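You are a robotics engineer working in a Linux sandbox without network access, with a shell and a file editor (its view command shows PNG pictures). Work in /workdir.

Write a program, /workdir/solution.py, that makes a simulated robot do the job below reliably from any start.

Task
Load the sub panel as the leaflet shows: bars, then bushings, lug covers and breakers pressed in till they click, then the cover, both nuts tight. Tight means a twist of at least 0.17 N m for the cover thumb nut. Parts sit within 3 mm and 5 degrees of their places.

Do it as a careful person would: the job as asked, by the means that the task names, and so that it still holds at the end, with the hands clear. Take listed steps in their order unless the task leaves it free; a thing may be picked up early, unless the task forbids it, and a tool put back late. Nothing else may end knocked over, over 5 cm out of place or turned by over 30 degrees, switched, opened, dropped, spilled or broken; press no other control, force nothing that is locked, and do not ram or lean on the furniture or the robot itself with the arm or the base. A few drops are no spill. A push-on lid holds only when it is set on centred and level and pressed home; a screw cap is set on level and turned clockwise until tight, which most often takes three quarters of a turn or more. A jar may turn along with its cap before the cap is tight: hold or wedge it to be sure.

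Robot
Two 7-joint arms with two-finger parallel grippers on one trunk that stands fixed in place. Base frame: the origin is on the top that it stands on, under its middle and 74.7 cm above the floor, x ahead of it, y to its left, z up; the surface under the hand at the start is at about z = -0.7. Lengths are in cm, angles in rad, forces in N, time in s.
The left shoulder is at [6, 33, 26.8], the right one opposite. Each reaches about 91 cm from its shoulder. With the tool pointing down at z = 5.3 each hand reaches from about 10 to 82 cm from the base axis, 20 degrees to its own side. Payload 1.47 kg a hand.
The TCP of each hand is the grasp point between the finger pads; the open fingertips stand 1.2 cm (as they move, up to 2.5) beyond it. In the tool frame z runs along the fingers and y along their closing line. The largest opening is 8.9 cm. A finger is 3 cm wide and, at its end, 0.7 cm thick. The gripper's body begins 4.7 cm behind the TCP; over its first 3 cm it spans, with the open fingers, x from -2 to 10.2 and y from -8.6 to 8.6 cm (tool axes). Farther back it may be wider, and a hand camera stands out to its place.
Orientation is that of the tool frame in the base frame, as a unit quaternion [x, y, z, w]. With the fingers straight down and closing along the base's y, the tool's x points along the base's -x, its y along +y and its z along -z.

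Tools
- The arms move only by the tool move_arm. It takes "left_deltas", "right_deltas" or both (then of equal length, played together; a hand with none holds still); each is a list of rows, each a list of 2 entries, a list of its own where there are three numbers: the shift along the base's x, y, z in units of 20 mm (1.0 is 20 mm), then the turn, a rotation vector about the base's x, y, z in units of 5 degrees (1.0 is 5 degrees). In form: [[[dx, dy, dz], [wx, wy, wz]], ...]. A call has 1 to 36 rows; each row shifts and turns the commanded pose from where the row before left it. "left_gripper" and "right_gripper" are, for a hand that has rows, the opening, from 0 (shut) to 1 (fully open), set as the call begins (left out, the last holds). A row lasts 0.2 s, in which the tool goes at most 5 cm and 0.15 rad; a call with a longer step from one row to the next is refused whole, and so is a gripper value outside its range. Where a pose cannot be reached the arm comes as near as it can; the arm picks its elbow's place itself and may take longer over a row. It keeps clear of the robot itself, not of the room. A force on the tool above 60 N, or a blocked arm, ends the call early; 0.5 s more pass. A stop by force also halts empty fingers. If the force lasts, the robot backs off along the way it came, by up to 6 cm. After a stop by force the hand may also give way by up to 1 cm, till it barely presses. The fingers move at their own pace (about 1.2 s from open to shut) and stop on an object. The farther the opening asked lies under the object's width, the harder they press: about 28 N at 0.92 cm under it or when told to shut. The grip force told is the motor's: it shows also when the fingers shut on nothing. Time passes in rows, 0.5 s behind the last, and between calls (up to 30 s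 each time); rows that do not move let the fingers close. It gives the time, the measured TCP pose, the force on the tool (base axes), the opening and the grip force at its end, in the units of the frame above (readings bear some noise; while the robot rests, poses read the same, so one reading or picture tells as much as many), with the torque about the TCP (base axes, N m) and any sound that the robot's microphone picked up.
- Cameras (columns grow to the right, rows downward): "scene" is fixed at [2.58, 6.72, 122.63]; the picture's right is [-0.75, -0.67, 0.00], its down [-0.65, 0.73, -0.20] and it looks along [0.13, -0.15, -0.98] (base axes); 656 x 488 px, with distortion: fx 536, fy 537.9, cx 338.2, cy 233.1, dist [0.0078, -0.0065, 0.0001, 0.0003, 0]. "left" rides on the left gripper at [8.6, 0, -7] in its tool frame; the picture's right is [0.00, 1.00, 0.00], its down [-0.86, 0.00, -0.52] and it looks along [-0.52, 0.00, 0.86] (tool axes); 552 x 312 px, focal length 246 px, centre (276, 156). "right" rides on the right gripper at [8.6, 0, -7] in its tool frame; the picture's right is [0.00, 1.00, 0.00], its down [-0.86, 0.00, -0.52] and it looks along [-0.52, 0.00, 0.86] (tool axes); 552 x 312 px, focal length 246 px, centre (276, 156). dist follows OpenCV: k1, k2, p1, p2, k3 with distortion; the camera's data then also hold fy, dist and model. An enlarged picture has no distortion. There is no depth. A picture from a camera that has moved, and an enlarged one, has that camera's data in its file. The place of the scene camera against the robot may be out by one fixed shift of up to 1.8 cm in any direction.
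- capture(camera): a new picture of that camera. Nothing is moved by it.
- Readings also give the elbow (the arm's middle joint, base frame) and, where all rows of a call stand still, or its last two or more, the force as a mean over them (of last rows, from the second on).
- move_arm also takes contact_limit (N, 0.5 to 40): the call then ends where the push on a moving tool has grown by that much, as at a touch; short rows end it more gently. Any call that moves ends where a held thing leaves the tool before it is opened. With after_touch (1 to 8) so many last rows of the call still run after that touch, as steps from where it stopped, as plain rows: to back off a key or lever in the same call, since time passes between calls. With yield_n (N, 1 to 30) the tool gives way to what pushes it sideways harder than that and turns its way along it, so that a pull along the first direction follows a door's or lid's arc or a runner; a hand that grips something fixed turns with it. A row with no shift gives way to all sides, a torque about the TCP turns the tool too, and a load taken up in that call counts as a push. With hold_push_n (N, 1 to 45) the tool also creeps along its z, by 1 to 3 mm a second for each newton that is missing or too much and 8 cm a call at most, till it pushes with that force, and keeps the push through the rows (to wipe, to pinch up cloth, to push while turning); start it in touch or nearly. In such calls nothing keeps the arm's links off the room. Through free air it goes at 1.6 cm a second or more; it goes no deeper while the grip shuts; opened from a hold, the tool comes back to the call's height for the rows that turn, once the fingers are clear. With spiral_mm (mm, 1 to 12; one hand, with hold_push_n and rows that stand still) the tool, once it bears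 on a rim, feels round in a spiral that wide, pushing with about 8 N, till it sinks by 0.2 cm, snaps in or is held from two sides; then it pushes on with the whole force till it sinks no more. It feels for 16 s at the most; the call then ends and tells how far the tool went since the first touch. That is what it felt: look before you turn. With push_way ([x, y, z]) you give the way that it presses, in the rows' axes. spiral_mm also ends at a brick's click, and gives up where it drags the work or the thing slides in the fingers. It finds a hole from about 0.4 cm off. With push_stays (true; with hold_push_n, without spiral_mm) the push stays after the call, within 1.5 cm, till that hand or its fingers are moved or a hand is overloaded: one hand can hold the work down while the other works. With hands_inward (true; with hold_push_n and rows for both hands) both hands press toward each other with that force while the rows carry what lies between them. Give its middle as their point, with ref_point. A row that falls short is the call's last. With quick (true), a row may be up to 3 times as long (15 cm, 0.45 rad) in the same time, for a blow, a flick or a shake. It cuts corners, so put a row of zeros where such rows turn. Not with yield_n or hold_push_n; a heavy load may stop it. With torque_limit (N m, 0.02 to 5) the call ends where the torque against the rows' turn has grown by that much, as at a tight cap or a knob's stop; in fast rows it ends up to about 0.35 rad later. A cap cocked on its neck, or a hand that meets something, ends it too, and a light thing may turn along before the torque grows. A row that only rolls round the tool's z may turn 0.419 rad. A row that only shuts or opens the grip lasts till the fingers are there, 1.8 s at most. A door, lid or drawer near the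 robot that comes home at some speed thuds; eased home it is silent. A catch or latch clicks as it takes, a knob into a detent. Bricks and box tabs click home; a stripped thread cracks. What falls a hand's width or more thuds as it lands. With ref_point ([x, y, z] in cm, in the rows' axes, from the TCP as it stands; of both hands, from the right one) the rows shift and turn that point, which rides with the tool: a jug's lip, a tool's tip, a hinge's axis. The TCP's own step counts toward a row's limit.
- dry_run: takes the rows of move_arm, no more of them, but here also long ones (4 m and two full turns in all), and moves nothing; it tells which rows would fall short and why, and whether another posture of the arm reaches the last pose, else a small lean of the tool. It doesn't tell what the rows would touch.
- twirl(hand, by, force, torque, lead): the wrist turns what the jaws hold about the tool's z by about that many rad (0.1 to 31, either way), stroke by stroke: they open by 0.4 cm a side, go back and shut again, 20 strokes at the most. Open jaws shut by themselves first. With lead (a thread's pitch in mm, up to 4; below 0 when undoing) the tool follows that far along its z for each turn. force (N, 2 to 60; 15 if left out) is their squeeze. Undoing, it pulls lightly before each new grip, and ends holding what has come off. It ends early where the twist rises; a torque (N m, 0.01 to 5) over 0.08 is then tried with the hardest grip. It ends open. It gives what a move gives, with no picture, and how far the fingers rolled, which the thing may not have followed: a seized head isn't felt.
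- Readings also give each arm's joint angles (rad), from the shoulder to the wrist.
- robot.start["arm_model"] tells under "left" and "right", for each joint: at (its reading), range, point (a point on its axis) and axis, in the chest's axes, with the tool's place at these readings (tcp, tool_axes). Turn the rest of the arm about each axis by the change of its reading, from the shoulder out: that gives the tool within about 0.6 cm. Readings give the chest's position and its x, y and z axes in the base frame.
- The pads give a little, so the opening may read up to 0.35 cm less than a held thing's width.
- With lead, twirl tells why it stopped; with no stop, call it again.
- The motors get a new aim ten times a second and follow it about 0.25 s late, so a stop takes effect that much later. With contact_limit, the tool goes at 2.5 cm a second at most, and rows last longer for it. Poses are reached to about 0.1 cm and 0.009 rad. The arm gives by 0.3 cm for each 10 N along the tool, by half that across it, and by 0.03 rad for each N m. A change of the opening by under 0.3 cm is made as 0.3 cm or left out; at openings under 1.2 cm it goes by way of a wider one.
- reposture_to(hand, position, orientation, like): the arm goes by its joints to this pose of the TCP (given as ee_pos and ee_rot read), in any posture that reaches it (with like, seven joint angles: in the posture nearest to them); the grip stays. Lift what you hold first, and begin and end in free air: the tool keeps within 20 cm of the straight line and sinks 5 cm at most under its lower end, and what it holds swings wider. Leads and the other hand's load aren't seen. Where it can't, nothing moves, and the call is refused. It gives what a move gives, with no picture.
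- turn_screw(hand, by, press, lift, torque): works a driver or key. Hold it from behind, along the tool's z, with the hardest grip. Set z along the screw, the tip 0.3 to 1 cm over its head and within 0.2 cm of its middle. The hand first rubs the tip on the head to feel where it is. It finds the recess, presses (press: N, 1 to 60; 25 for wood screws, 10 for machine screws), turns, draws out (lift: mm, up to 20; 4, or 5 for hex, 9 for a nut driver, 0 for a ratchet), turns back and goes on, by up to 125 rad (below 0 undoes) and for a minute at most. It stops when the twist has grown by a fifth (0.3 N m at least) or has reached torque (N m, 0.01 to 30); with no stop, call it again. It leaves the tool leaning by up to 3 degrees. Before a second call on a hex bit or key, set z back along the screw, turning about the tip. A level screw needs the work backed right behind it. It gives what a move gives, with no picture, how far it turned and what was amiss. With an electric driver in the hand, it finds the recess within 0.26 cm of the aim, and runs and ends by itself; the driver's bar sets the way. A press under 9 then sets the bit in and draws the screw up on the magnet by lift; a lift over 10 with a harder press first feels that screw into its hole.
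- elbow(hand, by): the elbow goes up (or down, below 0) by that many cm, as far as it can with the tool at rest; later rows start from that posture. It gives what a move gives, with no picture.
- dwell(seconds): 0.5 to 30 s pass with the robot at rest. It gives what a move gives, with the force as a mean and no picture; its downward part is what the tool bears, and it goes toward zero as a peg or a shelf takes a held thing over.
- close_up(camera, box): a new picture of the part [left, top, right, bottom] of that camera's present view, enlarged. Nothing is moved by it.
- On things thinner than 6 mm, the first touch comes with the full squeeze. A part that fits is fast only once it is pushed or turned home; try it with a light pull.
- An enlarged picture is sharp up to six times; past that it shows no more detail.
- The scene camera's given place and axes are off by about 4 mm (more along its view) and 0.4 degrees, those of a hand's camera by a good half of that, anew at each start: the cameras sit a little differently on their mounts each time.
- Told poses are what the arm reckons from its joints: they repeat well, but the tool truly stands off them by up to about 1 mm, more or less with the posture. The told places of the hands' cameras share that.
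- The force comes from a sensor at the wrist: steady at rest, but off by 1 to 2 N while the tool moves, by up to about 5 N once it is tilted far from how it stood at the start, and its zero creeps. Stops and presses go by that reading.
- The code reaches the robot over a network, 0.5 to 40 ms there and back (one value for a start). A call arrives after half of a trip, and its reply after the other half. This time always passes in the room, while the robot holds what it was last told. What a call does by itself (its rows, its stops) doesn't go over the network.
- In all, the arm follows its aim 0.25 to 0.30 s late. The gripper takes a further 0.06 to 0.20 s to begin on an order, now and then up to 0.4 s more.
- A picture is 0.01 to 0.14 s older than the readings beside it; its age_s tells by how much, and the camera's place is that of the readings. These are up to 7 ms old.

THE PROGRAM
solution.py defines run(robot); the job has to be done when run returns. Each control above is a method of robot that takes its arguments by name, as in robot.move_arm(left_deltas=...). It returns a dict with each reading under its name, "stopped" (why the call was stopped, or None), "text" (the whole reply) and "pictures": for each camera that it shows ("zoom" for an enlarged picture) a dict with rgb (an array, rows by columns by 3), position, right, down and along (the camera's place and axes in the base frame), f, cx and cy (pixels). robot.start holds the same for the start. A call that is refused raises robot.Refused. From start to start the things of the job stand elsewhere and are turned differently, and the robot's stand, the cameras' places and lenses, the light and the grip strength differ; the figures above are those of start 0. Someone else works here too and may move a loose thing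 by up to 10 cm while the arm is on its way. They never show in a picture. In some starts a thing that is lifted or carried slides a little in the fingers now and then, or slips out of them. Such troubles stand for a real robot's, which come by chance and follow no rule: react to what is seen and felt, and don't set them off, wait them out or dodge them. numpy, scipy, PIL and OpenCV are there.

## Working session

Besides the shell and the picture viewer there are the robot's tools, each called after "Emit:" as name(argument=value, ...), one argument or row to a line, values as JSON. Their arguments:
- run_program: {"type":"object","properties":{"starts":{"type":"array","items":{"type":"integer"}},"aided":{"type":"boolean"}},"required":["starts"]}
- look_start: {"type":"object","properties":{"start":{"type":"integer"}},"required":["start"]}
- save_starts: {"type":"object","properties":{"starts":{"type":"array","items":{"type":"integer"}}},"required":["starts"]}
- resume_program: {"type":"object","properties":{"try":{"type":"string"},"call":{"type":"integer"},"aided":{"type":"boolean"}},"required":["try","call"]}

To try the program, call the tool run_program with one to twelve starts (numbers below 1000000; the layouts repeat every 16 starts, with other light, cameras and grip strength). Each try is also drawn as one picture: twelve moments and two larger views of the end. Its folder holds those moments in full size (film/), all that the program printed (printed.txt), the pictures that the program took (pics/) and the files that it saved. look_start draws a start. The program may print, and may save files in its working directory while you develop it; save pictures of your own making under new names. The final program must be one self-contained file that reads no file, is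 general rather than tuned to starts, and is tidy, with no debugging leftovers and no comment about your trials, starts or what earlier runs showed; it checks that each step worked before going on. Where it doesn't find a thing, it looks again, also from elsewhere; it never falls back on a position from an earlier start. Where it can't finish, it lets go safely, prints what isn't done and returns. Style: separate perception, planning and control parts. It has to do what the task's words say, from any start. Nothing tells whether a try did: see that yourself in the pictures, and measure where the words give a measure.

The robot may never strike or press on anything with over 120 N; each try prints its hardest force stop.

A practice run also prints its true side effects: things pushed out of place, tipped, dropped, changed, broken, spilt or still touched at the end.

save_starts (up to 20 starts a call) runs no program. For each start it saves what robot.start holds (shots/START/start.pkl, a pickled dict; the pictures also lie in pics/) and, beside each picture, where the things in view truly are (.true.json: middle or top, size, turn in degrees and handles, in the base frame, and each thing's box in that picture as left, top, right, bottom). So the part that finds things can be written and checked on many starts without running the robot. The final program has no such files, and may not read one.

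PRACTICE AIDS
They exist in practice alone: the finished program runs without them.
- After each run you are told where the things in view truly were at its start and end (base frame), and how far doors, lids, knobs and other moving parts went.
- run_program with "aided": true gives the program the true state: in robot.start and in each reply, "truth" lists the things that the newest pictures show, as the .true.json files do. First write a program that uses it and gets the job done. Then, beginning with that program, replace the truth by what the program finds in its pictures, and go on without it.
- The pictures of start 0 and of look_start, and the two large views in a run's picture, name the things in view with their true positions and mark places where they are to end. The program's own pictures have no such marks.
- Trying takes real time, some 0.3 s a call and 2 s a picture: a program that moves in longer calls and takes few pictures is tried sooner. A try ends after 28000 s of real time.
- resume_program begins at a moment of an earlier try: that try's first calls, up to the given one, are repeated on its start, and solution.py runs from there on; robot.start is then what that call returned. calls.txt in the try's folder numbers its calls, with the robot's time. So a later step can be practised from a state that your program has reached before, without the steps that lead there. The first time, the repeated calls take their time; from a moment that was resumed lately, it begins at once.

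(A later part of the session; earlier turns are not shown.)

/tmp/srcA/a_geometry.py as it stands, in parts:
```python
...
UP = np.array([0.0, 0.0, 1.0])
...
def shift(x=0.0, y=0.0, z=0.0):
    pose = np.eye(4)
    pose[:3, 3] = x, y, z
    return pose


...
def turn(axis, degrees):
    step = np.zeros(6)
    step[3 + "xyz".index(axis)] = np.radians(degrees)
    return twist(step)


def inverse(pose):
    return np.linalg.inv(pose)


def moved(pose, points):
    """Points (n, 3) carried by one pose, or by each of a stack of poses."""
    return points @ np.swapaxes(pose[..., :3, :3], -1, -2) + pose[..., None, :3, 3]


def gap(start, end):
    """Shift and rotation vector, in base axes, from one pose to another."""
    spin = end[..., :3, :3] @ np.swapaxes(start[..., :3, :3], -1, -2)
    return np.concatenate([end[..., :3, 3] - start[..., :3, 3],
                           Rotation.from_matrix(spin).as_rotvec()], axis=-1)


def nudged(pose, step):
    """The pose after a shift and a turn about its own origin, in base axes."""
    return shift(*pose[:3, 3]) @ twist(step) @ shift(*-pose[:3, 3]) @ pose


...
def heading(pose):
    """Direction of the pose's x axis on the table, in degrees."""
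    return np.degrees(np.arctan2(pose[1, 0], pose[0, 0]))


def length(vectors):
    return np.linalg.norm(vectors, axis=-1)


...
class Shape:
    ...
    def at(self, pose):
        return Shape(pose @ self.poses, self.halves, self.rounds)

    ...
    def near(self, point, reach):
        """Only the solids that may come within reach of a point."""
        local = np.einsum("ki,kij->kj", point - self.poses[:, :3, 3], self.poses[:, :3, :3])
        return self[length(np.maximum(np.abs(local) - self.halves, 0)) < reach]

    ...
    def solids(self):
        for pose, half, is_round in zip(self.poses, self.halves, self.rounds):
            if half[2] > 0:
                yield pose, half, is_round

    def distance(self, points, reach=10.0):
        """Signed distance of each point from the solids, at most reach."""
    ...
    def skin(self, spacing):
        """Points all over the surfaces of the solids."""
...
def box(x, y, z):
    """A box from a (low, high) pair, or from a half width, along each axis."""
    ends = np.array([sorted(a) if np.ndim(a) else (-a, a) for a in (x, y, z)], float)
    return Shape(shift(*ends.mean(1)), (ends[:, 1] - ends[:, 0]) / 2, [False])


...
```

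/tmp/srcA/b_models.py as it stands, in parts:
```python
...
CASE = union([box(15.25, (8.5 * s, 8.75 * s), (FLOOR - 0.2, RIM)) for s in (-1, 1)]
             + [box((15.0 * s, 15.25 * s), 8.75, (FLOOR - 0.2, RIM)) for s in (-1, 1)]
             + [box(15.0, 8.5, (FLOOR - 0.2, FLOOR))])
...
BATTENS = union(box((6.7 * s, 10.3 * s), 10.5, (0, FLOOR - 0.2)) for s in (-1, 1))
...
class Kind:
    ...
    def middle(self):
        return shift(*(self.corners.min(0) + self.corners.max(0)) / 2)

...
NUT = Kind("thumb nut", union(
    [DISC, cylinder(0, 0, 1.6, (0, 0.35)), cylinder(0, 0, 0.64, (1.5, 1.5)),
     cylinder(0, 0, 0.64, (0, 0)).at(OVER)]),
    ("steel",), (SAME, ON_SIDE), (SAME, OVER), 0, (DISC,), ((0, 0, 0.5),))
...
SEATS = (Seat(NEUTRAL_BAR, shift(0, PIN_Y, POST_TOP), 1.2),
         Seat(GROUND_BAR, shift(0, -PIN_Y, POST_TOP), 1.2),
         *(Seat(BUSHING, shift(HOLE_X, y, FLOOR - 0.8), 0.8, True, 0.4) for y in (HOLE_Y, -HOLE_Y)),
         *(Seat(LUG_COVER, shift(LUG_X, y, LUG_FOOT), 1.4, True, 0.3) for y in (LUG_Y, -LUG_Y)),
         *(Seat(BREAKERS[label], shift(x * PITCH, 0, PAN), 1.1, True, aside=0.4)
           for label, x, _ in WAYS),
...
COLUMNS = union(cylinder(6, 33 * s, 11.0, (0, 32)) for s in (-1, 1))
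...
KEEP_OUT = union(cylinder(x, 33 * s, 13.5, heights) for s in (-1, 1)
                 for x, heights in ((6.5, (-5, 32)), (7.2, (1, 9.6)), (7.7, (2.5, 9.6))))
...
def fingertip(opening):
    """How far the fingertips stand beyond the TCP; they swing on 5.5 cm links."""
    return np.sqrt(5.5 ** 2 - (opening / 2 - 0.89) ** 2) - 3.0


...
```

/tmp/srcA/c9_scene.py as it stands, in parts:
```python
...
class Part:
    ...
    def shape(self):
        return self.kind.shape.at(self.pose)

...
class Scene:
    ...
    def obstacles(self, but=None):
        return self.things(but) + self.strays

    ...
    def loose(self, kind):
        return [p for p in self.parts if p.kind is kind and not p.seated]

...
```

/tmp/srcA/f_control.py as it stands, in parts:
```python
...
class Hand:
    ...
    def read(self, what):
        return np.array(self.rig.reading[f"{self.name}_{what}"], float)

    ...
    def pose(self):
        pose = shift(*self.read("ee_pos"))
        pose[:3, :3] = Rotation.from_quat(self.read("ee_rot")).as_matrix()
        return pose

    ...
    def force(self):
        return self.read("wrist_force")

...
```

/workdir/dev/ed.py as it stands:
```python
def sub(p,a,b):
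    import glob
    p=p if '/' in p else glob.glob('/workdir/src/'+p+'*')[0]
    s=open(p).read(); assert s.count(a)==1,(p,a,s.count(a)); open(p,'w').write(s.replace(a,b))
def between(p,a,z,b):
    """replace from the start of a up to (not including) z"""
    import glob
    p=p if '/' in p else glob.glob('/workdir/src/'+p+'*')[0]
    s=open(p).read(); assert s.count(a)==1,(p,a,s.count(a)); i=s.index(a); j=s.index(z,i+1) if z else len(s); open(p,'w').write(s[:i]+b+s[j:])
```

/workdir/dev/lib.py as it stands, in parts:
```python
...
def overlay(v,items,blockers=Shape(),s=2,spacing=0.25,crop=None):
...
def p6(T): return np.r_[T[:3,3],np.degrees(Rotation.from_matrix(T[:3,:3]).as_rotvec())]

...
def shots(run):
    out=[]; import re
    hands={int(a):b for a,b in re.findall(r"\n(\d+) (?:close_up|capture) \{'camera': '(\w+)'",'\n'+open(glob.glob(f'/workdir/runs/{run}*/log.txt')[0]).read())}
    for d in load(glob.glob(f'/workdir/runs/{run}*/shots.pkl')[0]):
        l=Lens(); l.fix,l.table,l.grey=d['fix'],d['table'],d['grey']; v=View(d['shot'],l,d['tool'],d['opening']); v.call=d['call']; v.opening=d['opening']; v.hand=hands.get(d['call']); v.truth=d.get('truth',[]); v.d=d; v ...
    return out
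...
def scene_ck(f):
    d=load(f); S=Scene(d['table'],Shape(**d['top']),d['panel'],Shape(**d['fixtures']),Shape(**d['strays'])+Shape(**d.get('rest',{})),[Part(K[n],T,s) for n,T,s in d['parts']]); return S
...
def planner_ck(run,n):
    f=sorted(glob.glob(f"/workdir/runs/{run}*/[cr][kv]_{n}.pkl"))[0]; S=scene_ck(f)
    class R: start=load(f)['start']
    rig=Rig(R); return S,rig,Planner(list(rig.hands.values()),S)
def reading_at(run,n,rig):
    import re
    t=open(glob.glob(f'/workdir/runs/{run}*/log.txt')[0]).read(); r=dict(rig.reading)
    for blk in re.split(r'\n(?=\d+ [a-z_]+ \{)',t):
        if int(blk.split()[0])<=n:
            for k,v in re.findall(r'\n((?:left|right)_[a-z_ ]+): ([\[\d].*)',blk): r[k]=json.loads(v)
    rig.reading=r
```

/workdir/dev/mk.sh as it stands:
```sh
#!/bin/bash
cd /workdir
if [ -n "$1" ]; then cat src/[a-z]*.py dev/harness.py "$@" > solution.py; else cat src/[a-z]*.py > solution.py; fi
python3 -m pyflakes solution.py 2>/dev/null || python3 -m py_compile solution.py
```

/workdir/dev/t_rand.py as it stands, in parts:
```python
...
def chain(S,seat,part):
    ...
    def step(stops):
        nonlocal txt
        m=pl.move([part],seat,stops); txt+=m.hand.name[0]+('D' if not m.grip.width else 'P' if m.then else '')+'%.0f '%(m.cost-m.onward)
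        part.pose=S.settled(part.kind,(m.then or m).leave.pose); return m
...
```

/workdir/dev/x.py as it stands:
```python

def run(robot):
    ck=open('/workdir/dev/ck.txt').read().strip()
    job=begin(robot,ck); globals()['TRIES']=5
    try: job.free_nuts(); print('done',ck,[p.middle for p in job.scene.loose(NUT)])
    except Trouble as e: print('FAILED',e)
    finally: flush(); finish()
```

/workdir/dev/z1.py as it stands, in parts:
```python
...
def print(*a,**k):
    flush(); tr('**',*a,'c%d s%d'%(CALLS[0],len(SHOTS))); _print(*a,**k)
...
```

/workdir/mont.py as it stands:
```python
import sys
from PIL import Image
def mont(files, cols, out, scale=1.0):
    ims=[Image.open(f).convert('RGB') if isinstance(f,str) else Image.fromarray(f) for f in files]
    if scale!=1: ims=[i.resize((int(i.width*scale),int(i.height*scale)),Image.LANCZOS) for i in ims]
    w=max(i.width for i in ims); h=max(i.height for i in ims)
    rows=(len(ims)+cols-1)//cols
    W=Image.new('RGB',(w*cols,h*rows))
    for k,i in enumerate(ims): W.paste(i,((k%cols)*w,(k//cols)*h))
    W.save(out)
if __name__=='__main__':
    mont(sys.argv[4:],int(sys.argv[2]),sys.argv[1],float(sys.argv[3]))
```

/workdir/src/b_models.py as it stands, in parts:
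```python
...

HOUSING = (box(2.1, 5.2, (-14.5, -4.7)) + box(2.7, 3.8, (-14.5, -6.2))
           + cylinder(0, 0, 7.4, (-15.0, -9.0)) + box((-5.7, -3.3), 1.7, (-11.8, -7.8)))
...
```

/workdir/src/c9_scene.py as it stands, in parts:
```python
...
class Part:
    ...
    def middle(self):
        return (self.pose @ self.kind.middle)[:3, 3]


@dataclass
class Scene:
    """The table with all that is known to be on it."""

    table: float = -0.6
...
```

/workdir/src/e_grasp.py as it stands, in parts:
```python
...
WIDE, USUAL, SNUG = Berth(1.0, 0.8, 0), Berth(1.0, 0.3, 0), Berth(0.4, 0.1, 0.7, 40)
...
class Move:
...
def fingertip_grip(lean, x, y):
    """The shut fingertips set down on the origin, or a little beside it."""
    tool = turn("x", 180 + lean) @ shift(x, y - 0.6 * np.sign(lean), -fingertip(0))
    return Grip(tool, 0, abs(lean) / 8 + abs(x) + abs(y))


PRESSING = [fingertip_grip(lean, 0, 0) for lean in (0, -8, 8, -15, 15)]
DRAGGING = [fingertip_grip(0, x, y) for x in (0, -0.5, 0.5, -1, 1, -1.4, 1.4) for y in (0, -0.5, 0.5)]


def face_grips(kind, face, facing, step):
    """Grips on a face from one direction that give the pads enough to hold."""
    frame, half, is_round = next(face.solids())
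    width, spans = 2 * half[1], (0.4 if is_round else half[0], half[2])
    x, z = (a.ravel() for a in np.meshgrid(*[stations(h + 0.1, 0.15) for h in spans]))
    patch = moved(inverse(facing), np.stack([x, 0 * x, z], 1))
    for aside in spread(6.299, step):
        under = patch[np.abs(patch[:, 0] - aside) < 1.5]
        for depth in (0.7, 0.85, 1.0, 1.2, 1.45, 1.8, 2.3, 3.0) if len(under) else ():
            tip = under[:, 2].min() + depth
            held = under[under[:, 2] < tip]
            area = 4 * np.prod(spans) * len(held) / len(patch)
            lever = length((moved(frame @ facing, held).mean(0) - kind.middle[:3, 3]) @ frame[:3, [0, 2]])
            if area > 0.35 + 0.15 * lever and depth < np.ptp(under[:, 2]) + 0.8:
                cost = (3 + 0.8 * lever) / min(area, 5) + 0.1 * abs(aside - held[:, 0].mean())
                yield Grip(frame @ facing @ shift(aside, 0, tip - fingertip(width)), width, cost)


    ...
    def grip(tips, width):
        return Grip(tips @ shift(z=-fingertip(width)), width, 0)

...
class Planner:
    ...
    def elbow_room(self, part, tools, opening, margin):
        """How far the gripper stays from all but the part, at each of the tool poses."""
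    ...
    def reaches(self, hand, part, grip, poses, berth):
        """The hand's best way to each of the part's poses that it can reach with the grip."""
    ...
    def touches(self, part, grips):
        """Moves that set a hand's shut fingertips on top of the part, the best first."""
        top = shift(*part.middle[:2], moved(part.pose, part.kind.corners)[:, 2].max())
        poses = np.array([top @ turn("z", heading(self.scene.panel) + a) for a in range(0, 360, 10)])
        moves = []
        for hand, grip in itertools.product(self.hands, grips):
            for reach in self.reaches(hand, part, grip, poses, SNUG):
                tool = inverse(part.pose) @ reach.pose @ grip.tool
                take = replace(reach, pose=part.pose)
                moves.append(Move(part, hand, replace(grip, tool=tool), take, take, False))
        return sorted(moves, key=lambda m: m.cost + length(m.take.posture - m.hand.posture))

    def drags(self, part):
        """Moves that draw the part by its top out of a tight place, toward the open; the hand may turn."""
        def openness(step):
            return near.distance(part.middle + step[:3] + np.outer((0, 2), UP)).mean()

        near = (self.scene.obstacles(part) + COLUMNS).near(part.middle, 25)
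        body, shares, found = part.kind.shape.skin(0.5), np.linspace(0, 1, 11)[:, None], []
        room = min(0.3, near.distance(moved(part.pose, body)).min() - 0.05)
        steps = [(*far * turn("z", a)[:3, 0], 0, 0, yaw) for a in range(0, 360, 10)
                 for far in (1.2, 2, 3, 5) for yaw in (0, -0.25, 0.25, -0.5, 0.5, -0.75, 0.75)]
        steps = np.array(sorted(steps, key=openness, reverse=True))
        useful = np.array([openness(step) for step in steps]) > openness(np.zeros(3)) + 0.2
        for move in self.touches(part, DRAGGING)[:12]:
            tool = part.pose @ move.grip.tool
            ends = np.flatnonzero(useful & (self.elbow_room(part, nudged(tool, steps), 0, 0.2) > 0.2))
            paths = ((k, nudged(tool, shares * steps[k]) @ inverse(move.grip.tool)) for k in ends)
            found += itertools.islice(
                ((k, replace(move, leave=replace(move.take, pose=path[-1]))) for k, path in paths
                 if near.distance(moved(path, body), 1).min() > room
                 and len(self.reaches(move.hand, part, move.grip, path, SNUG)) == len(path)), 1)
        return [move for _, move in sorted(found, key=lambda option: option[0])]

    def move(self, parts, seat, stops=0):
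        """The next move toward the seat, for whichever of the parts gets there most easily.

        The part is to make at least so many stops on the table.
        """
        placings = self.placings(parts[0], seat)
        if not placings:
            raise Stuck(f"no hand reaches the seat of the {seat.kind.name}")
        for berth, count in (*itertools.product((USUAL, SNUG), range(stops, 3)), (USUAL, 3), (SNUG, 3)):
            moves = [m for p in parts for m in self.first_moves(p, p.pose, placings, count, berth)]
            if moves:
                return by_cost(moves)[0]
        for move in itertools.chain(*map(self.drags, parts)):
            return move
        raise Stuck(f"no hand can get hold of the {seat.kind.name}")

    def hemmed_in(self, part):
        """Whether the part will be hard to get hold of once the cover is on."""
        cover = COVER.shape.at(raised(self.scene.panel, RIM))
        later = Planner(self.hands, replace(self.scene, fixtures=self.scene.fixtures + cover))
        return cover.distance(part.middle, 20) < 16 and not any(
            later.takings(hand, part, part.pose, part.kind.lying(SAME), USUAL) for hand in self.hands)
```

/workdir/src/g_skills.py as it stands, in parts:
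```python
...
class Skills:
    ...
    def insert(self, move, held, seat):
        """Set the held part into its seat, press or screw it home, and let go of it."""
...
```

View /workdir/runs/055_start50/film.png

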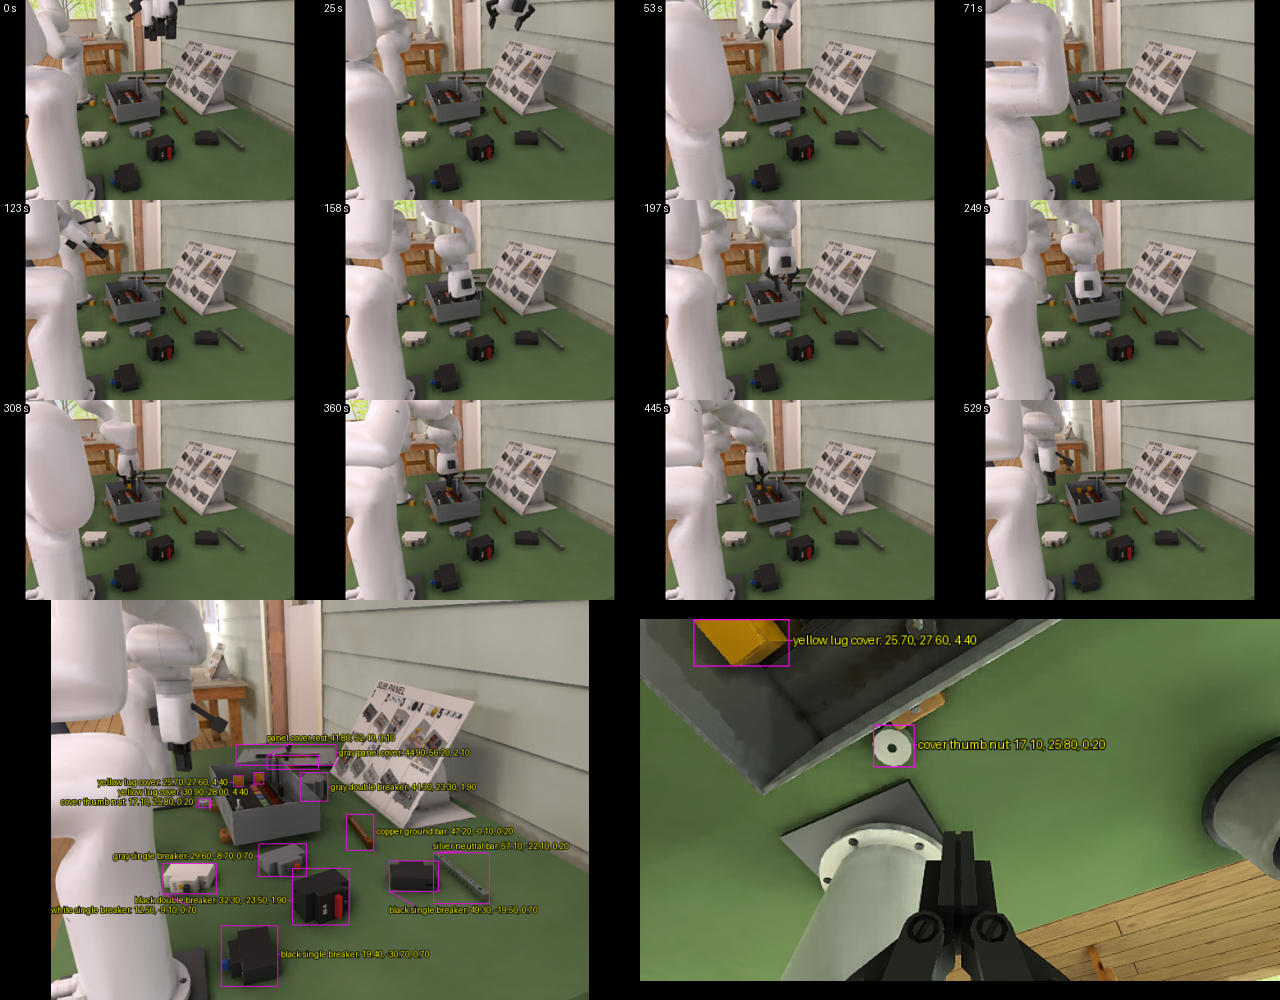

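```bash
cd /workdir && cat dev/ed.py && python3 - <<'E'
import sys; sys.path.insert(0,'dev')
from ed import *
sub('e_','''    def drags(self, part):
        """Moves that draw the part by its top out of a tight place, toward the open; the hand may turn."""''','''    def drags(self, part, margin):
        """Moves that draw the part by its top out of a tight place, toward the open; the hand may turn.

        On its way the part keeps the margin from other things; below 0, it may brush along them.
        """''')
sub('e_','room = min(0.3, near.distance(moved(part.pose, body)).min() - 0.05)','room = min(margin, near.distance(moved(part.pose, body)).min() - 0.05)')
sub('e_','''        for move in itertools.chain(*map(self.drags, parts)):
            return move
''','''        for margin, part in itertools.product((0.3, 0.05, -0.1, -0.3), parts):
            for move in self.drags(part, margin):
                return move
''')
E
cat > dev/r.py <<'E'
from lib import *
for run,n in (('054_start50',366),('054_start66',402)):
    S,rig,pl=planner_ck(run,n)
    p=min(S.loose(NUT),key=lambda p:p.middle[0])
    print(p6(inverse(S.panel)@p.pose))
    for mg in (0.3,0.15,0.05,-0.1,-0.3):
        t0=time.time(); ms=pl.drags(p,mg)
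        print(mg,len(ms),'%.0f'%(time.time()-t0))
        for m in ms[:3]: print('  ',m.hand.name,m.grip.width,p6(inverse(S.panel)@m.leave.pose)[:2],p6(inverse(S.panel)@m.take.pose@m.grip.tool)[:2],gap(m.take.pose,m.leave.pose)[5].round(2),flush=True)
E
cd dev && python3 r.py
```

```text
def sub(p,a,b):
    import glob
    p=p if '/' in p else glob.glob('/workdir/src/'+p+'*')[0]
    s=open(p).read(); assert s.count(a)==1,(p,a,s.count(a)); open(p,'w').write(s.replace(a,b))
def between(p,a,z,b):
    """replace from the start of a up to (not including) z"""
    import glob
    p=p if '/' in p else glob.glob('/workdir/src/'+p+'*')[0]
    s=open(p).read(); assert s.count(a)==1,(p,a,s.count(a)); i=s.index(a); j=s.index(z,i+1) if z else len(s); open(p,'w').write(s[:i]+b+s[j:])
[-12.347 -10.132   0.024  -0.     -0.001  85.757]
0.3 0 2
0.15 0 2
0.05 0 2
-0.1 0 2
-0.3 2 3
   right 0 [ -8.005 -13.522] [-11.847 -11.532] -0.5
   left 0 [ -8.005 -13.522] [-11.847 -11.532] -0.5
[-12.311 -10.109   0.113  -0.     -0.     88.142]
0.3 0 3
0.15 0 3
0.05 0 3
-0.1 0 3
-0.3 2 3
   right 0 [ -7.969 -13.501] [-11.811 -11.509] -0.5
   left 0 [ -7.969 -13.501] [-11.811 -11.509] -0.5
```

```bash
cd /workdir && python3 - <<'E'
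import sys; sys.path.insert(0,'dev')
from ed import *
sub('e_','itertools.product((0.3, 0.05, -0.1, -0.3), parts)','itertools.product((0.3, 0, -0.3), parts)')
E
cat > dev/r.py <<'E'
from lib import *
for run,n in (('054_start50',366),):
  for xy in ((-11.5,-11.2),(-11.7,-10.7),(-11.9,-10.4),(-11.0,-11.65)):
    S,rig,pl=planner_ck(run,n)
    p=min(S.loose(NUT),key=lambda p:p.middle[0]); p.pose=S.panel@shift(*xy,0); print(xy,pl.hemmed_in(p))
    for i in range(5):
        t0=time.time(); m=pl.move([p],SEATS[-1],1)
        print('  ',m.hand.name,m.grip.width,p6(inverse(S.panel)@m.leave.pose)[:2],p6(inverse(S.panel)@m.take.pose@m.grip.tool)[:2],gap(m.take.pose,m.leave.pose)[5].round(2),'%.0f'%(time.time()-t0),flush=True); p.pose=m.leave.pose
        if m.grip.width: break
E
cd dev && python3 r.py; cd .. && dev/mk.sh dev/z1.py dev/x.py
```

```text
(-11.5, -11.2) TrueTraceback (most recent call last):
  File "/workdir/dev/r.py", line 7, in <module>
    t0=time.time(); m=pl.move([p],SEATS[-1],1)
                      ~~~~~~~^^^^^^^^^^^^^^^^^
  File "/workdir/src/e_grasp.py", line 467, in move
    raise Stuck(f"no hand can get hold of the {seat.kind.name}")
lib.Stuck: no hand can get hold of the thumb nut
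```

Emit:
resume_program(
  try="054_start50",
  call=366,
  aided=true,
)

```text
start 50: the program ran to its end; ended at 1392 s after 529 calls; force stops 0; side effects: none; picture: runs/057_start50/film.png
truly, at the start (base frame, cm): silver neutral bar middle [57.1, -22.1, 0.2], turned -88.0 degrees; copper ground bar middle [47.2, -0.1, 0.2], turned -93.0 degrees; gray panel cover middle [44.9, 56.2, 2.1], turned -17.0 degrees; black double breaker middle [32.3, -23.5, 1.9], turned -50.0 degrees; gray single breaker middle [29.6, -8.7, 0.7], turned -44.0 degrees; black single breaker middle [19.4, -30.7, 0.7], turned -153.0 degrees; gray double breaker middle [44.3, 23.3, 1.9], turned -5.0 degrees; white single breaker middle [12.5, -9.1, 0.7], turned -81.0 degrees; black single breaker middle [49.3, -19.5, 0.7], turned 97.0 degrees; black cable bushing middle [41.7, 6.1, 0.6], turned -128.0 degrees; yellow lug cover middle [12.5, 24.4, 0.5], turned 66.0 degrees; cover thumb nut middle [18.3, 26.7, 0.2], turned 108.0 degrees; black cable bushing middle [6.5, 21.9, 0.6], turned -42.0 degrees; yellow lug cover middle [45.1, 34.1, 0.5], turned 21.0 degrees; leaflet middle [64.8, 19.4, 12.7], turned -87.0 degrees; panel cover rest middle [41.8, 52.4, 0.1], turned -89.0 degrees
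truly, at the end (base frame, cm): silver neutral bar middle [57.1, -22.1, 0.2], turned -88.0 degrees; copper ground bar middle [47.2, -0.1, 0.2], turned -93.0 degrees; gray panel cover middle [44.9, 56.2, 2.1], turned -17.0 degrees; black double breaker middle [32.3, -23.5, 1.9], turned -50.0 degrees; gray single breaker middle [29.6, -8.7, 0.7], turned -44.0 degrees; black single breaker middle [19.4, -30.7, 0.7], turned -153.0 degrees; gray double breaker middle [44.3, 23.3, 1.9], turned -5.0 degrees; white single breaker middle [12.5, -9.1, 0.7], turned -81.0 degrees; black single breaker middle [49.3, -19.5, 0.7], turned 97.0 degrees; black cable bushing middle [33.0, 2.7, 1.9], turned -21.0 degrees; yellow lug cover middle [25.7, 27.6, 4.4], turned 94.0 degrees; cover thumb nut middle [17.4, 25.9, 0.2], turned 109.0 degrees; yellow lug cover middle [30.9, 28.0, 4.4], turned 4.0 degrees; cover thumb nut middle [24.9, 33.1, 0.2], turned 67.0 degrees; panel cover rest middle [41.8, 52.4, 0.1], turned -89.0 degrees
done /workdir/runs/054_start50/ck_366.pkl [array([24.85, 33.15,  0.29]), array([17.28, 25.89,  0.14])]
```

```bash
cd /workdir && cut -c1-200 runs/057_start50/trace.txt; cat > dev/r2.py <<'E'
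from lib import *
S,rig,pl=planner_ck('054_start50',366)
p=min(S.loose(NUT),key=lambda p:p.middle[0])
print(heading(S.panel), moved(inverse(S.panel),KEEP_OUT.poses[:,:3,3]))
print([(p6(inverse(S.panel)@f)[:3],h) for f,h,_ in S.strays.solids()])
xs=np.arange(-13,-7.9,0.5)
print('     ',' '.join('%9.1f'%x for x in xs))
for y in np.arange(-10,-14.1,-0.5):
    row=[]
    for x in xs:
        A=np.arange(0,360,5)
        tools=np.array([S.panel@shift(x,y,1.5)@turn('z',a)@fingertip_grip(0,0,0).tool for a in A])
        r=pl.elbow_room(p,tools,0,0.1); row.append('%5.2f@%3d'%(r.max(),A[r.argmax()]))
    print('%5.1f'%y,' '.join(row))
E
cd dev && python3 r2.py
```

```text
thumb nut right to [15 22]up1 from [18.1 26.7 0.2] up1.0 w0.0 tilt0 cost30 c366 t29
    [16.78,26.17>3.72] 3.71/2 3.43/0 3.36/0 3.23/0
  search [15.0 22.2 8.5]
  review [15 22] c404 t77 gone [] new ['thumb nut[18.2 26.7 0.2]up1.0'] missing [] strays 7
  spot [18 27 0] [2] c431 s12+4 t115 [18.2 26.7 0.3] tilt0 sup0.72 [('thumb nut', 0)]
thumb nut right to [15 22]up1 from [18.2 26.7 0.3] up1.0 w0.0 tilt0 cost29 c431 t144
    [16.82,26.14>3.68] 3.67/2 3.47/-0 3.35/-0 3.20/0
  search [15.1 22.2 8.5]
  review [15 22] c497 t231 gone [] new ['thumb nut[18.1 26.7 0.2]up1.0'] missing [] strays 5
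  spot [18 27 0] [2] c515 s32+4 t260 [18.2 26.7 0.2] tilt0 sup0.45 [('thumb nut', 0)]
  spot [28 25 6] [5] c529 s36+4 t288 [30.6 30.1 5.5] tilt96 sup0.45 []
  spot [31 30 6] [2] c547 s40+4 t315 [28.4 30.0 7.2] tilt90 sup0.33 []
  spot [29 15 6] [5] c560 s44+4 t338 [35.5 14.7 2.3] tilt102 sup0.42 []
  spot [36 15 2] [2] c574 s48+4 t367 [35.2 16.4 3.4] tilt90 sup0.33 []
  spot [30 5 6] [5] c586 s52+4 t390 [38.4 10.6 1.8] tilt90 sup0.50 []
  spot [38 11 2] [2] c600 s56+4 t420 [37.8 10.9 2.5] tilt89 sup0.36 []
  spot [15 22 5] [12] c613 s60+4 t453 [18.2 26.7 0.3] tilt0 sup0.87 [('thumb nut', 0)]
  spot [18 27 0] [2] c631 s64+4 t490 [18.2 26.8 0.3] tilt0 sup0.72 [('thumb nut', 0)]
thumb nut right to [15 22]up1 from [18.2 26.8 0.3] up1.0 w0.0 tilt0 cost28 c631 t521
    [16.82,26.14>3.70] 3.70/2 3.42/-0 3.30/0 3.14/-0
  search [15.1 22.2 8.6]
  review [15 22] c702 t616 gone [] new ['thumb nut[18.2 26.7 0.2]up1.0'] missing [] strays 5
  spot [18 27 0] [2] c720 s84+4 t647 [18.2 26.8 0.3] tilt0 sup0.72 [('thumb nut', 0)]
thumb nut right to [15 22]up1 from [18.2 26.8 0.3] up1.0 w0.0 tilt0 cost29 c720 t679
    [16.80,26.07>3.69] 3.68/3 3.46/0 3.31/0 3.16/0
  search [15.1 22.2 8.5]
  review [15 22] c793 t778 gone [] new ['thumb nut[18.1 26.7 0.3]up1.0'] missing [] strays 5
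  spot [18 27 0] [2] c810 s104+4 t807 [18.2 26.8 0.3] tilt0 sup0.72 [('thumb nut', 0)]
thumb nut right to [15 22]up1 from [18.2 26.8 0.3] up1.0 w0.0 tilt0 cost29 c810 t838
    [16.72,26.18>3.38] 3.38/3 3.37/2 3.21/2 2.99/0
  search [15.0 22.2 8.6]
  review [15 22] c864 t927 gone [] new ['thumb nut[17.3 25.9 0.2]up1.0'] missing [] strays 6
  spot [17 26 0] [2] c895 s120+4 t967 [17.3 25.9 0.1] tilt0 sup0.74 [('thumb nut', 0)]
** done /workdir/runs/054_start50/ck_366.pkl [array([24.85, 33.15,  0.29]), array([17.28, 25.89,  0.14])] c895 s124
-86.22656669817067 [[ 46.478 -25.673  14.037]
 [ 46.524 -24.974   5.837]
 [ 46.557 -24.475   6.587]
 [-19.379 -21.329  14.036]
 [-19.333 -20.631   5.836]
 [-19.3   -20.132   6.586]]
[(array([-44.187,   8.994,   0.7  ]), array([8.94 , 5.382, 0.7  ])), (array([-30.425, -27.365,   0.7  ]), array([4.625, 3.75 , 0.7  ])), (array([-32.249,   9.066,   0.7  ]), array([5.368, 0.968, 0.7  ])), (array([-61.663,  -5.262,   0.699]), array([0.875, 2.875, 0.7  ])), (array([-40.133,  18.378,  -0.181]), array([14.  ,  7.5 ,  1.45]))]
          -13.0     -12.5     -12.0     -11.5     -11.0     -10.5     -10.0      -9.5      -9.0      -8.5      -8.0
-10.0 -0.27@ 90 -0.27@ 90 -0.27@ 90 -0.27@270 -0.27@270 -0.27@ 90 -0.30@ 90 -0.40@ 85 -0.40@ 85 -0.40@ 85 -0.40@ 85
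-10.5 -0.27@ 85 -0.27@ 85 -0.27@ 80 -0.27@ 80 -0.27@ 80 -0.27@ 80 -0.27@ 95 -0.40@ 80 -0.40@ 95 -0.40@ 85 -0.40@255
-11.0 -0.17@ 95  0.15@ 90  0.15@ 90  0.15@ 90  0.09@ 85  0.07@ 85 -0.23@ 95 -0.29@110 -0.40@105 -0.40@ 65 -0.40@255
-11.5 -0.22@280 -0.13@ 90  0.11@ 90  0.32@ 85  0.08@275  0.07@ 85 -0.04@100 -0.27@115 -0.36@115 -0.36@115 -0.36@115
-12.0 -0.55@280 -0.30@280 -0.01@280  0.09@ 85  0.11@ 80  0.07@ 85  0.02@105  0.05@105  0.05@105  0.05@105  0.05@105
-12.5 -0.68@ 10 -0.59@275 -0.31@275 -0.00@275  0.10@280  0.39@ 80  0.43@ 80  0.44@ 90  0.50@ 90  0.50@ 90  0.50@ 90
-13.0 -0.99@ 10 -0.76@  5 -0.40@  5 -0.27@270  0.06@270  0.08@265  0.33@ 80  0.76@ 75  0.89@ 80  0.94@ 85  1.00@ 90
-13.5 -1.45@  5 -1.02@  5 -0.82@  5 -0.40@  0 -0.27@  0  0.06@270  0.09@ 75  0.55@ 75  0.85@ 75  1.17@ 75  1.36@ 75
-14.0 -1.62@  5 -1.44@  5 -1.06@  0 -0.71@  0 -0.47@355 -0.11@355 -0.03@  0  0.15@ 75  0.54@ 70  1.01@ 70  1.48@ 70
```

```bash
cd /workdir && cat > dev/r3.py <<'E'
from lib import *
V=shots('057'); S=scene_ck('/workdir/runs/057_start50/ck_431.pkl')
ims=[overlay(V[i],[(BATTENS+CASE,S.panel)],s=1,spacing=0.15) for i in (12,13,14,15,120,121)]
print([im.shape for im in ims])
cv2.imwrite('/workdir/pics/a.png',np.vstack([np.hstack(ims[i:i+2]) for i in (0,2,4)])[...,::-1])
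E
cd dev && python3 r3.py; cat lg.py; python3 lg.py 057 right 367 390 | cut -c1-200
```

```text
[(312, 552, 3), (312, 552, 3), (312, 552, 3), (312, 552, 3), (312, 552, 3), (312, 552, 3)]
import sys,re,glob
t=open(glob.glob(f'/workdir/runs/{sys.argv[1]}*/log.txt')[0]).read(); h=sys.argv[2]; a,b=int(sys.argv[3]),int(sys.argv[4])
for blk in re.split(r'\n(?=\d+ [a-z_]+ \{)',t):
    n=int(blk.split()[0])
    if a<=n<=b:
        g=lambda k:(re.search(h+'_'+k+r': (.*)',blk) or [0,''])[1].replace(' ','')
        head=blk.split('\n')[0]; head=re.sub(r"'(position|like|orientation|box)': \[.*?\],? ?",'',head).replace("'",'')
        print(head[:60],g('ee_pos'),'F',g('wrist_force'),'T',g('wrist_torque'),g('opening'),g('grip_force'),*[l[:90] for l in blk.split('\n') if 'heard' in l or l.startswith('stopped')])
367 move_arm {right_gripper: 0.0} [25.71,27.68,16.25] F [0.1,0.3,0.0] T [-0.05,0.02,0.02] 0.0 22.7
368 reposture_to {hand: left, } [25.72,27.68,16.25] F [0.0,0.2,-0.1] T [-0.04,0.0,0.01] 0.0 22.8
369 reposture_to {hand: right, } [16.8,26.06,12.39] F [-0.1,0.1,0.1] T [-0.02,-0.01,0.02] 0.0 22.7
370 move_arm {} [16.71,26.2,12.4] F [-0.1,-0.1,0.0] T [0.01,-0.01,0.02] 0.0 23.1
371 move_arm {contact_limit: 6.0} [16.92,26.03,8.03] F [0.1,-0.1,0.2] T [0.01,0.01,0.02] 0.0 22.7
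372 move_arm {} [16.76,26.18,7.89] F [-0.1,0.0,0.1] T [0.0,0.0,0.01] 0.0 22.0
373 move_arm {contact_limit: 6.0} [16.73,26.06,4.1] F [-0.1,0.3,0.2] T [-0.04,-0.01,0.01] 0.0 22.9
374 move_arm {contact_limit: 8.0} [16.75,26.13,4.08] F [0.0,0.1,0.1] T [0.0,0.0,0.01] 0.0 22.7
375 move_arm {contact_limit: 3.0} [16.78,26.17,3.72] F [-0.1,-0.6,0.6] T [0.04,-0.02,0.01] 0.0 22.3 stopped in row 9 (right hand): the force on the tool changed by as much as was asked; the 
376 move_arm {} [16.79,26.2,3.71] F [0.2,-0.3,2.1] T [0.09,-0.02,0.0] 0.0 23.2
377 move_arm {contact_limit: 12.0} [16.03,25.23,3.64] F [0.2,0.0,0.1] T [0.0,0.02,0.02] 0.0 22.7
378 move_arm {} [15.99,25.21,3.43] F [0.1,0.1,0.1] T [-0.02,0.02,0.01] 0.0 22.9
379 move_arm {contact_limit: 12.0} [15.18,24.23,3.51] F [0.2,0.1,0.1] T [-0.02,0.03,0.01] 0.0 22.9
380 move_arm {} [15.17,24.21,3.36] F [0.2,0.0,0.2] T [0.0,0.03,0.01] 0.0 22.4
381 move_arm {contact_limit: 12.0} [14.37,23.28,3.31] F [0.1,0.2,0.1] T [-0.02,0.02,0.02] 0.0 22.4
382 move_arm {} [14.38,23.28,3.23] F [0.1,0.0,0.1] T [0.0,0.02,0.01] 0.0 22.6
383 move_arm {contact_limit: 12.0} [13.59,22.32,3.21] F [0.2,0.0,0.1] T [0.0,0.03,0.01] 0.0 22.7
384 move_arm {} [13.55,22.29,12.41] F [0.1,0.1,0.0] T [-0.01,0.01,0.01] 0.0 22.9
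385 reposture_to {hand: left, } [13.54,22.31,12.38] F [0.1,0.0,-0.1] T [0.01,0.02,0.01] 0.0 23.0
386 reposture_to {hand: right, } [37.12,5.45,32.3] F [-0.1,0.3,-0.1] T [-0.05,0.0,-0.01] 0.0 23.0
387 reposture_to {hand: right, } [8.5,17.85,22.76] F [0.1,0.1,0.0] T [-0.01,0.02,0.0] 0.0 22.4
388 move_arm {right_gripper: 1.0} [8.4,17.89,22.77] F [0.1,0.1,0.1] T [-0.03,0.02,0.0] 8.87 0.0
389 close_up {camera: right, }  F  T   
390 close_up {camera: right, }  F  T   
```

View /workdir/pics/a.png

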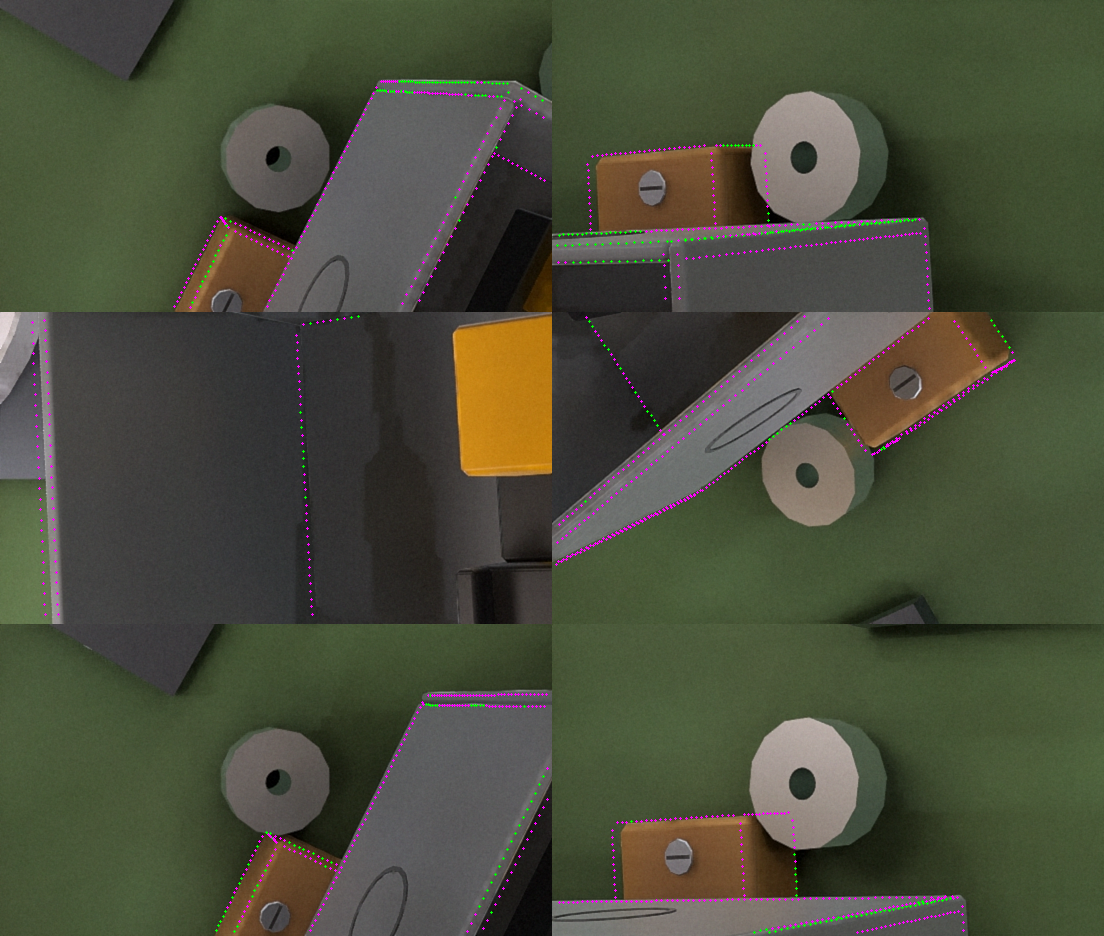

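```bash
cd /workdir && cat > dev/r3.py <<'E'
from lib import *
import re
S,rig,pl=planner_ck('057_start50',431)
p=min(S.loose(NUT),key=lambda p:p.middle[0])
for run in ('055','057'):
  t=open(glob.glob(f'/workdir/runs/{run}*/log.txt')[0]).read()
  for blk in re.split(r'\n(?=\d+ [a-z_]+ \{)',t):
    if "'contact_limit': 3.0" in blk.split('\n')[0]:
      n0=int(blk.split()[0])
      for n in range(n0+1,n0+(9 if run=='055' or n0>800 else 2)):
        reading_at(run,n,rig); h=rig.hands['right']; T=inverse(S.panel)@h.pose
        print(run,n,T[:3,3],'%.1f'%heading(T),T[:3,2],h.force@S.panel[:3,:3],h.read('wrist_torque')@S.panel[:3,:3],pl.elbow_room(p,h.pose[None],0,0.1))
E
cd dev && python3 r3.py
```

```text
055 378 [-11.841 -11.574   3.907] 90.0 [ 0.     0.006 -1.   ] [-0.093  0.106  2.5  ] [-0.   -0.    0.01] [0.064]
055 379 [-10.933 -12.396   3.897] 82.8 [-0.001  0.008 -1.   ] [-1.291  0.185  2.6  ] [0.031 0.008 0.04 ] [0.168]
055 380 [-10.942 -12.385   3.897] 82.8 [-0.001  0.008 -1.   ] [ 0.392 -0.126  5.   ] [-0.002 -0.03   0.02 ] [0.174]
055 381 [-10.023 -13.338   3.787] 75.9 [ 0.002  0.002 -1.   ] [ 0.227 -1.117  3.2  ] [-0.012 -0.029  0.01 ] [0.147]
055 382 [-10.033 -13.337   3.787] 75.9 [ 0.002  0.002 -1.   ] [ 0.526 -1.137  3.3  ] [-0.009  0.011  0.02 ] [0.138]
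055 383 [ -9.177 -14.195   3.707] 68.4 [ 0.005  0.003 -1.   ] [-0.  -0.   0.1] [-0.   -0.    0.02] [0.128]
055 384 [ -9.143 -14.127   3.597] 68.4 [ 0.005  0.003 -1.   ] [-0.007 -0.1    0.1  ] [ 0.019 -0.011  0.02 ] [0.184]
055 385 [ -8.279 -15.006   3.597] 61.3 [ 0.002  0.001 -1.   ] [-0.293  0.12  -0.1  ] [-0.013 -0.049  0.01 ] [0.399]
057 376 [-11.917 -11.509   4.247] 90.1 [ 0.002 -0.004 -1.   ] [0.312 0.18  2.1  ] [0.026 0.088 0.   ] [0.135]
057 452 [-11.864 -11.472   4.207] 90.5 [ 0.  0. -1.] [0.519 0.266 2.4  ] [-0.003 -0.05  -0.   ] [0.146]
057 655 [-11.873 -11.462   4.237] 89.9 [ 0.     0.002 -1.   ] [0.152 0.792 2.4  ] [-0.053 -0.037  0.02 ] [0.185]
057 746 [-11.795 -11.497   4.217] 90.4 [ 0.     0.004 -1.   ] [ 3.2   -0.111  3.5  ] [0.052 0.337 0.01 ] [0.133]
057 836 [-11.93  -11.568   3.917] 90.2 [ 0.     0.002 -1.   ] [0.525 0.366 2.6  ] [-0.032  0.122  0.02 ] [0.041]
057 837 [-11.015 -12.43    3.907] 83.4 [ 0.     0.004 -1.   ] [-0.859  0.658  2.4  ] [-0.01   0.151  0.04 ] [0.082]
057 838 [-11.015 -12.43    3.907] 83.4 [ 0.     0.004 -1.   ] [-0.952  0.764  2.4  ] [-0.01   0.151  0.04 ] [0.082]
057 839 [-10.164 -13.358   3.787] 75.8 [ 0.004 -0.003 -1.   ] [0.731 0.453 0.7  ] [-0.045  0.073  0.01 ] [0.023]
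057 840 [-10.155 -13.369   3.747] 75.8 [ 0.004 -0.003 -1.   ] [ 1.889 -0.225  2.5  ] [-0.026  0.062 -0.01 ] [0.027]
057 841 [ -9.247 -14.191   3.657] 68.8 [-0.002  0.    -1.   ] [0.632 0.459 0.   ] [-0.062  0.124  0.02 ] [0.195]
057 842 [ -9.231 -14.242   3.527] 68.8 [-0.002  0.    -1.   ] [0.731 0.453 0.3  ] [-0.062  0.124  0.02 ] [0.193]
057 843 [ -8.323 -15.073   3.487] 61.6 [-0.002  0.001 -1.   ] [0.425 0.373 0.   ] [-0.045  0.083  0.02 ] [0.414]
```

```bash
cd /workdir && python3 - <<'E'
import sys; sys.path.insert(0,'dev')
from ed import *
sub('b_','HOUSING = (box(2.1, 5.2, (-14.5, -4.7))','HOUSING = (box((-2.1, 2.85), 5.2, (-14.5, -4.7))')
between('e_','DRAGGING = [','\n\n\ndef face_grips','''DRAGGING = [fingertip_grip(lean, x, y) for lean in (0, -15, 15) for x in (0, -0.5, 0.5, -1, 1, -1.4, 1.4)
            for y in (0, -0.5, 0.5)]
FINGERTIPS = box(1.55, 0.9, 0.07).at(shift(z=fingertip(0)))''')
between('e_','    def drags(','    def move(','''    def drags(self, part):
        """Moves that draw the part by its top out of a tight place, toward the open; the hand may turn.

        The fingertips have to bear on it behind its middle, or it would tip.
        """
        def openness(step):
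            return near.distance(part.middle + step[:3] + np.outer((0, 2), UP)).mean()

        near = (self.scene.obstacles(part) + COLUMNS).near(part.middle, 25)
        body, shares, found = part.kind.shape.skin(0.5), np.linspace(0, 1, 11)[:, None], []
        room = min(0.2, near.distance(moved(part.pose, body)).min() - 0.05)
        steps = [(*far * turn("z", a)[:3, 0], 0, 0, yaw) for a in range(0, 360, 10)
                 for far in (1.2, 2, 3, 5) for yaw in (0, -0.25, 0.25, -0.5, 0.5)]
        steps = np.array(sorted(steps, key=openness, reverse=True))
        useful = np.array([openness(step) for step in steps]) > openness(np.zeros(3)) + 0.2
        heels = part.top[:3, 3] - 0.5 * steps[:, :3] / length(steps[:, :3])[:, None]
        for move in self.touches(part, DRAGGING)[:40]:
            tool = part.pose @ move.grip.tool
            ends = np.flatnonzero(useful & (FINGERTIPS.at(tool).distance(heels) < 0))
            paths = ((k, nudged(part.top, shares * steps[k]) @ inverse(part.top) @ part.pose) for k in ends)
            found += itertools.islice(
                ((k, replace(move, leave=replace(move.take, pose=path[-1]))) for k, path in paths
                 if near.distance(moved(path, body), 1).min() > room
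                 and self.elbow_room(part, path @ move.grip.tool, 0, SNUG.margin).min() > SNUG.margin
                 and len(self.reaches(move.hand, part, move.grip, path, SNUG)) == len(path)), 1)
        return [move for _, move in sorted(found, key=lambda option: option[0])]

''')
sub('e_','''        for margin, part in itertools.product((0.3, 0, -0.3), parts):
            for move in self.drags(part, margin):
                return move
''','''        for move in itertools.chain.from_iterable(map(self.drags, parts)):
            return move
''')
sub('e_','''        top = shift(*part.middle[:2], moved(part.pose, part.kind.corners)[:, 2].max())
        poses = np.array([top @ turn''','''        poses = np.array([part.top @ turn''')
sub('c9_','''        return (self.pose @ self.kind.middle)[:3, 3]
''','''        return (self.pose @ self.kind.middle)[:3, 3]

    @property
    def top(self):
        """A level frame over its middle, as high as its highest point."""
        return shift(*self.middle[:2], moved(self.pose, self.kind.corners)[:, 2].max())
''')
E
cat > dev/r.py <<'E'
from lib import *
for run,n in (('054_start50',366),):
  for xy in ((-12.35,-10.13),(-12.3,-10.0),(-12.4,-9.9),(-11.5,-11.2),(-12.3,-11),(-12.3,-11.6)):
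    S,rig,pl=planner_ck(run,n)
    p=min(S.loose(NUT),key=lambda p:p.middle[0]); p.pose=S.panel@shift(*xy,0); print(xy,pl.hemmed_in(p))
    for i in range(5):
        t0=time.time()
        try: m=pl.move([p],SEATS[-1],1)
        except Stuck as e: print('   STUCK'); break
        T=inverse(S.panel)@m.take.pose@m.grip.tool
        print('  ',m.hand.name,m.grip.width,p6(inverse(S.panel)@m.leave.pose)[:2],T[:2,3],T[:2,2],'%.0f'%heading(T),gap(m.take.pose,m.leave.pose)[5].round(2),'%.0f'%(time.time()-t0),pl.elbow_room(p,np.array([m.take.pose,m.leave.pose])@m.grip.tool,m.grip.width,0.1),flush=True); p.pose=m.leave.pose
        if m.grip.width: break
E
cd dev && python3 r.py
```

```text
(-12.35, -10.13) True
   STUCK
(-12.3, -10.0) True
   STUCK
(-12.4, -9.9) True
   STUCK
(-11.5, -11.2) True
   right 0 [ -9.29  -15.685] [-10.968 -11.7  ] [-0.259  0.   ] 90 -0.5 34 [0.1   0.224]
   left 2.64 [-21.769  18.414] [ -8.595 -15.92 ] [-0.67   0.226] -19 0.78 5 [1.399 1.5  ]
(-12.3, -11) True
   STUCK
(-12.3, -11.6) True
   STUCK
```

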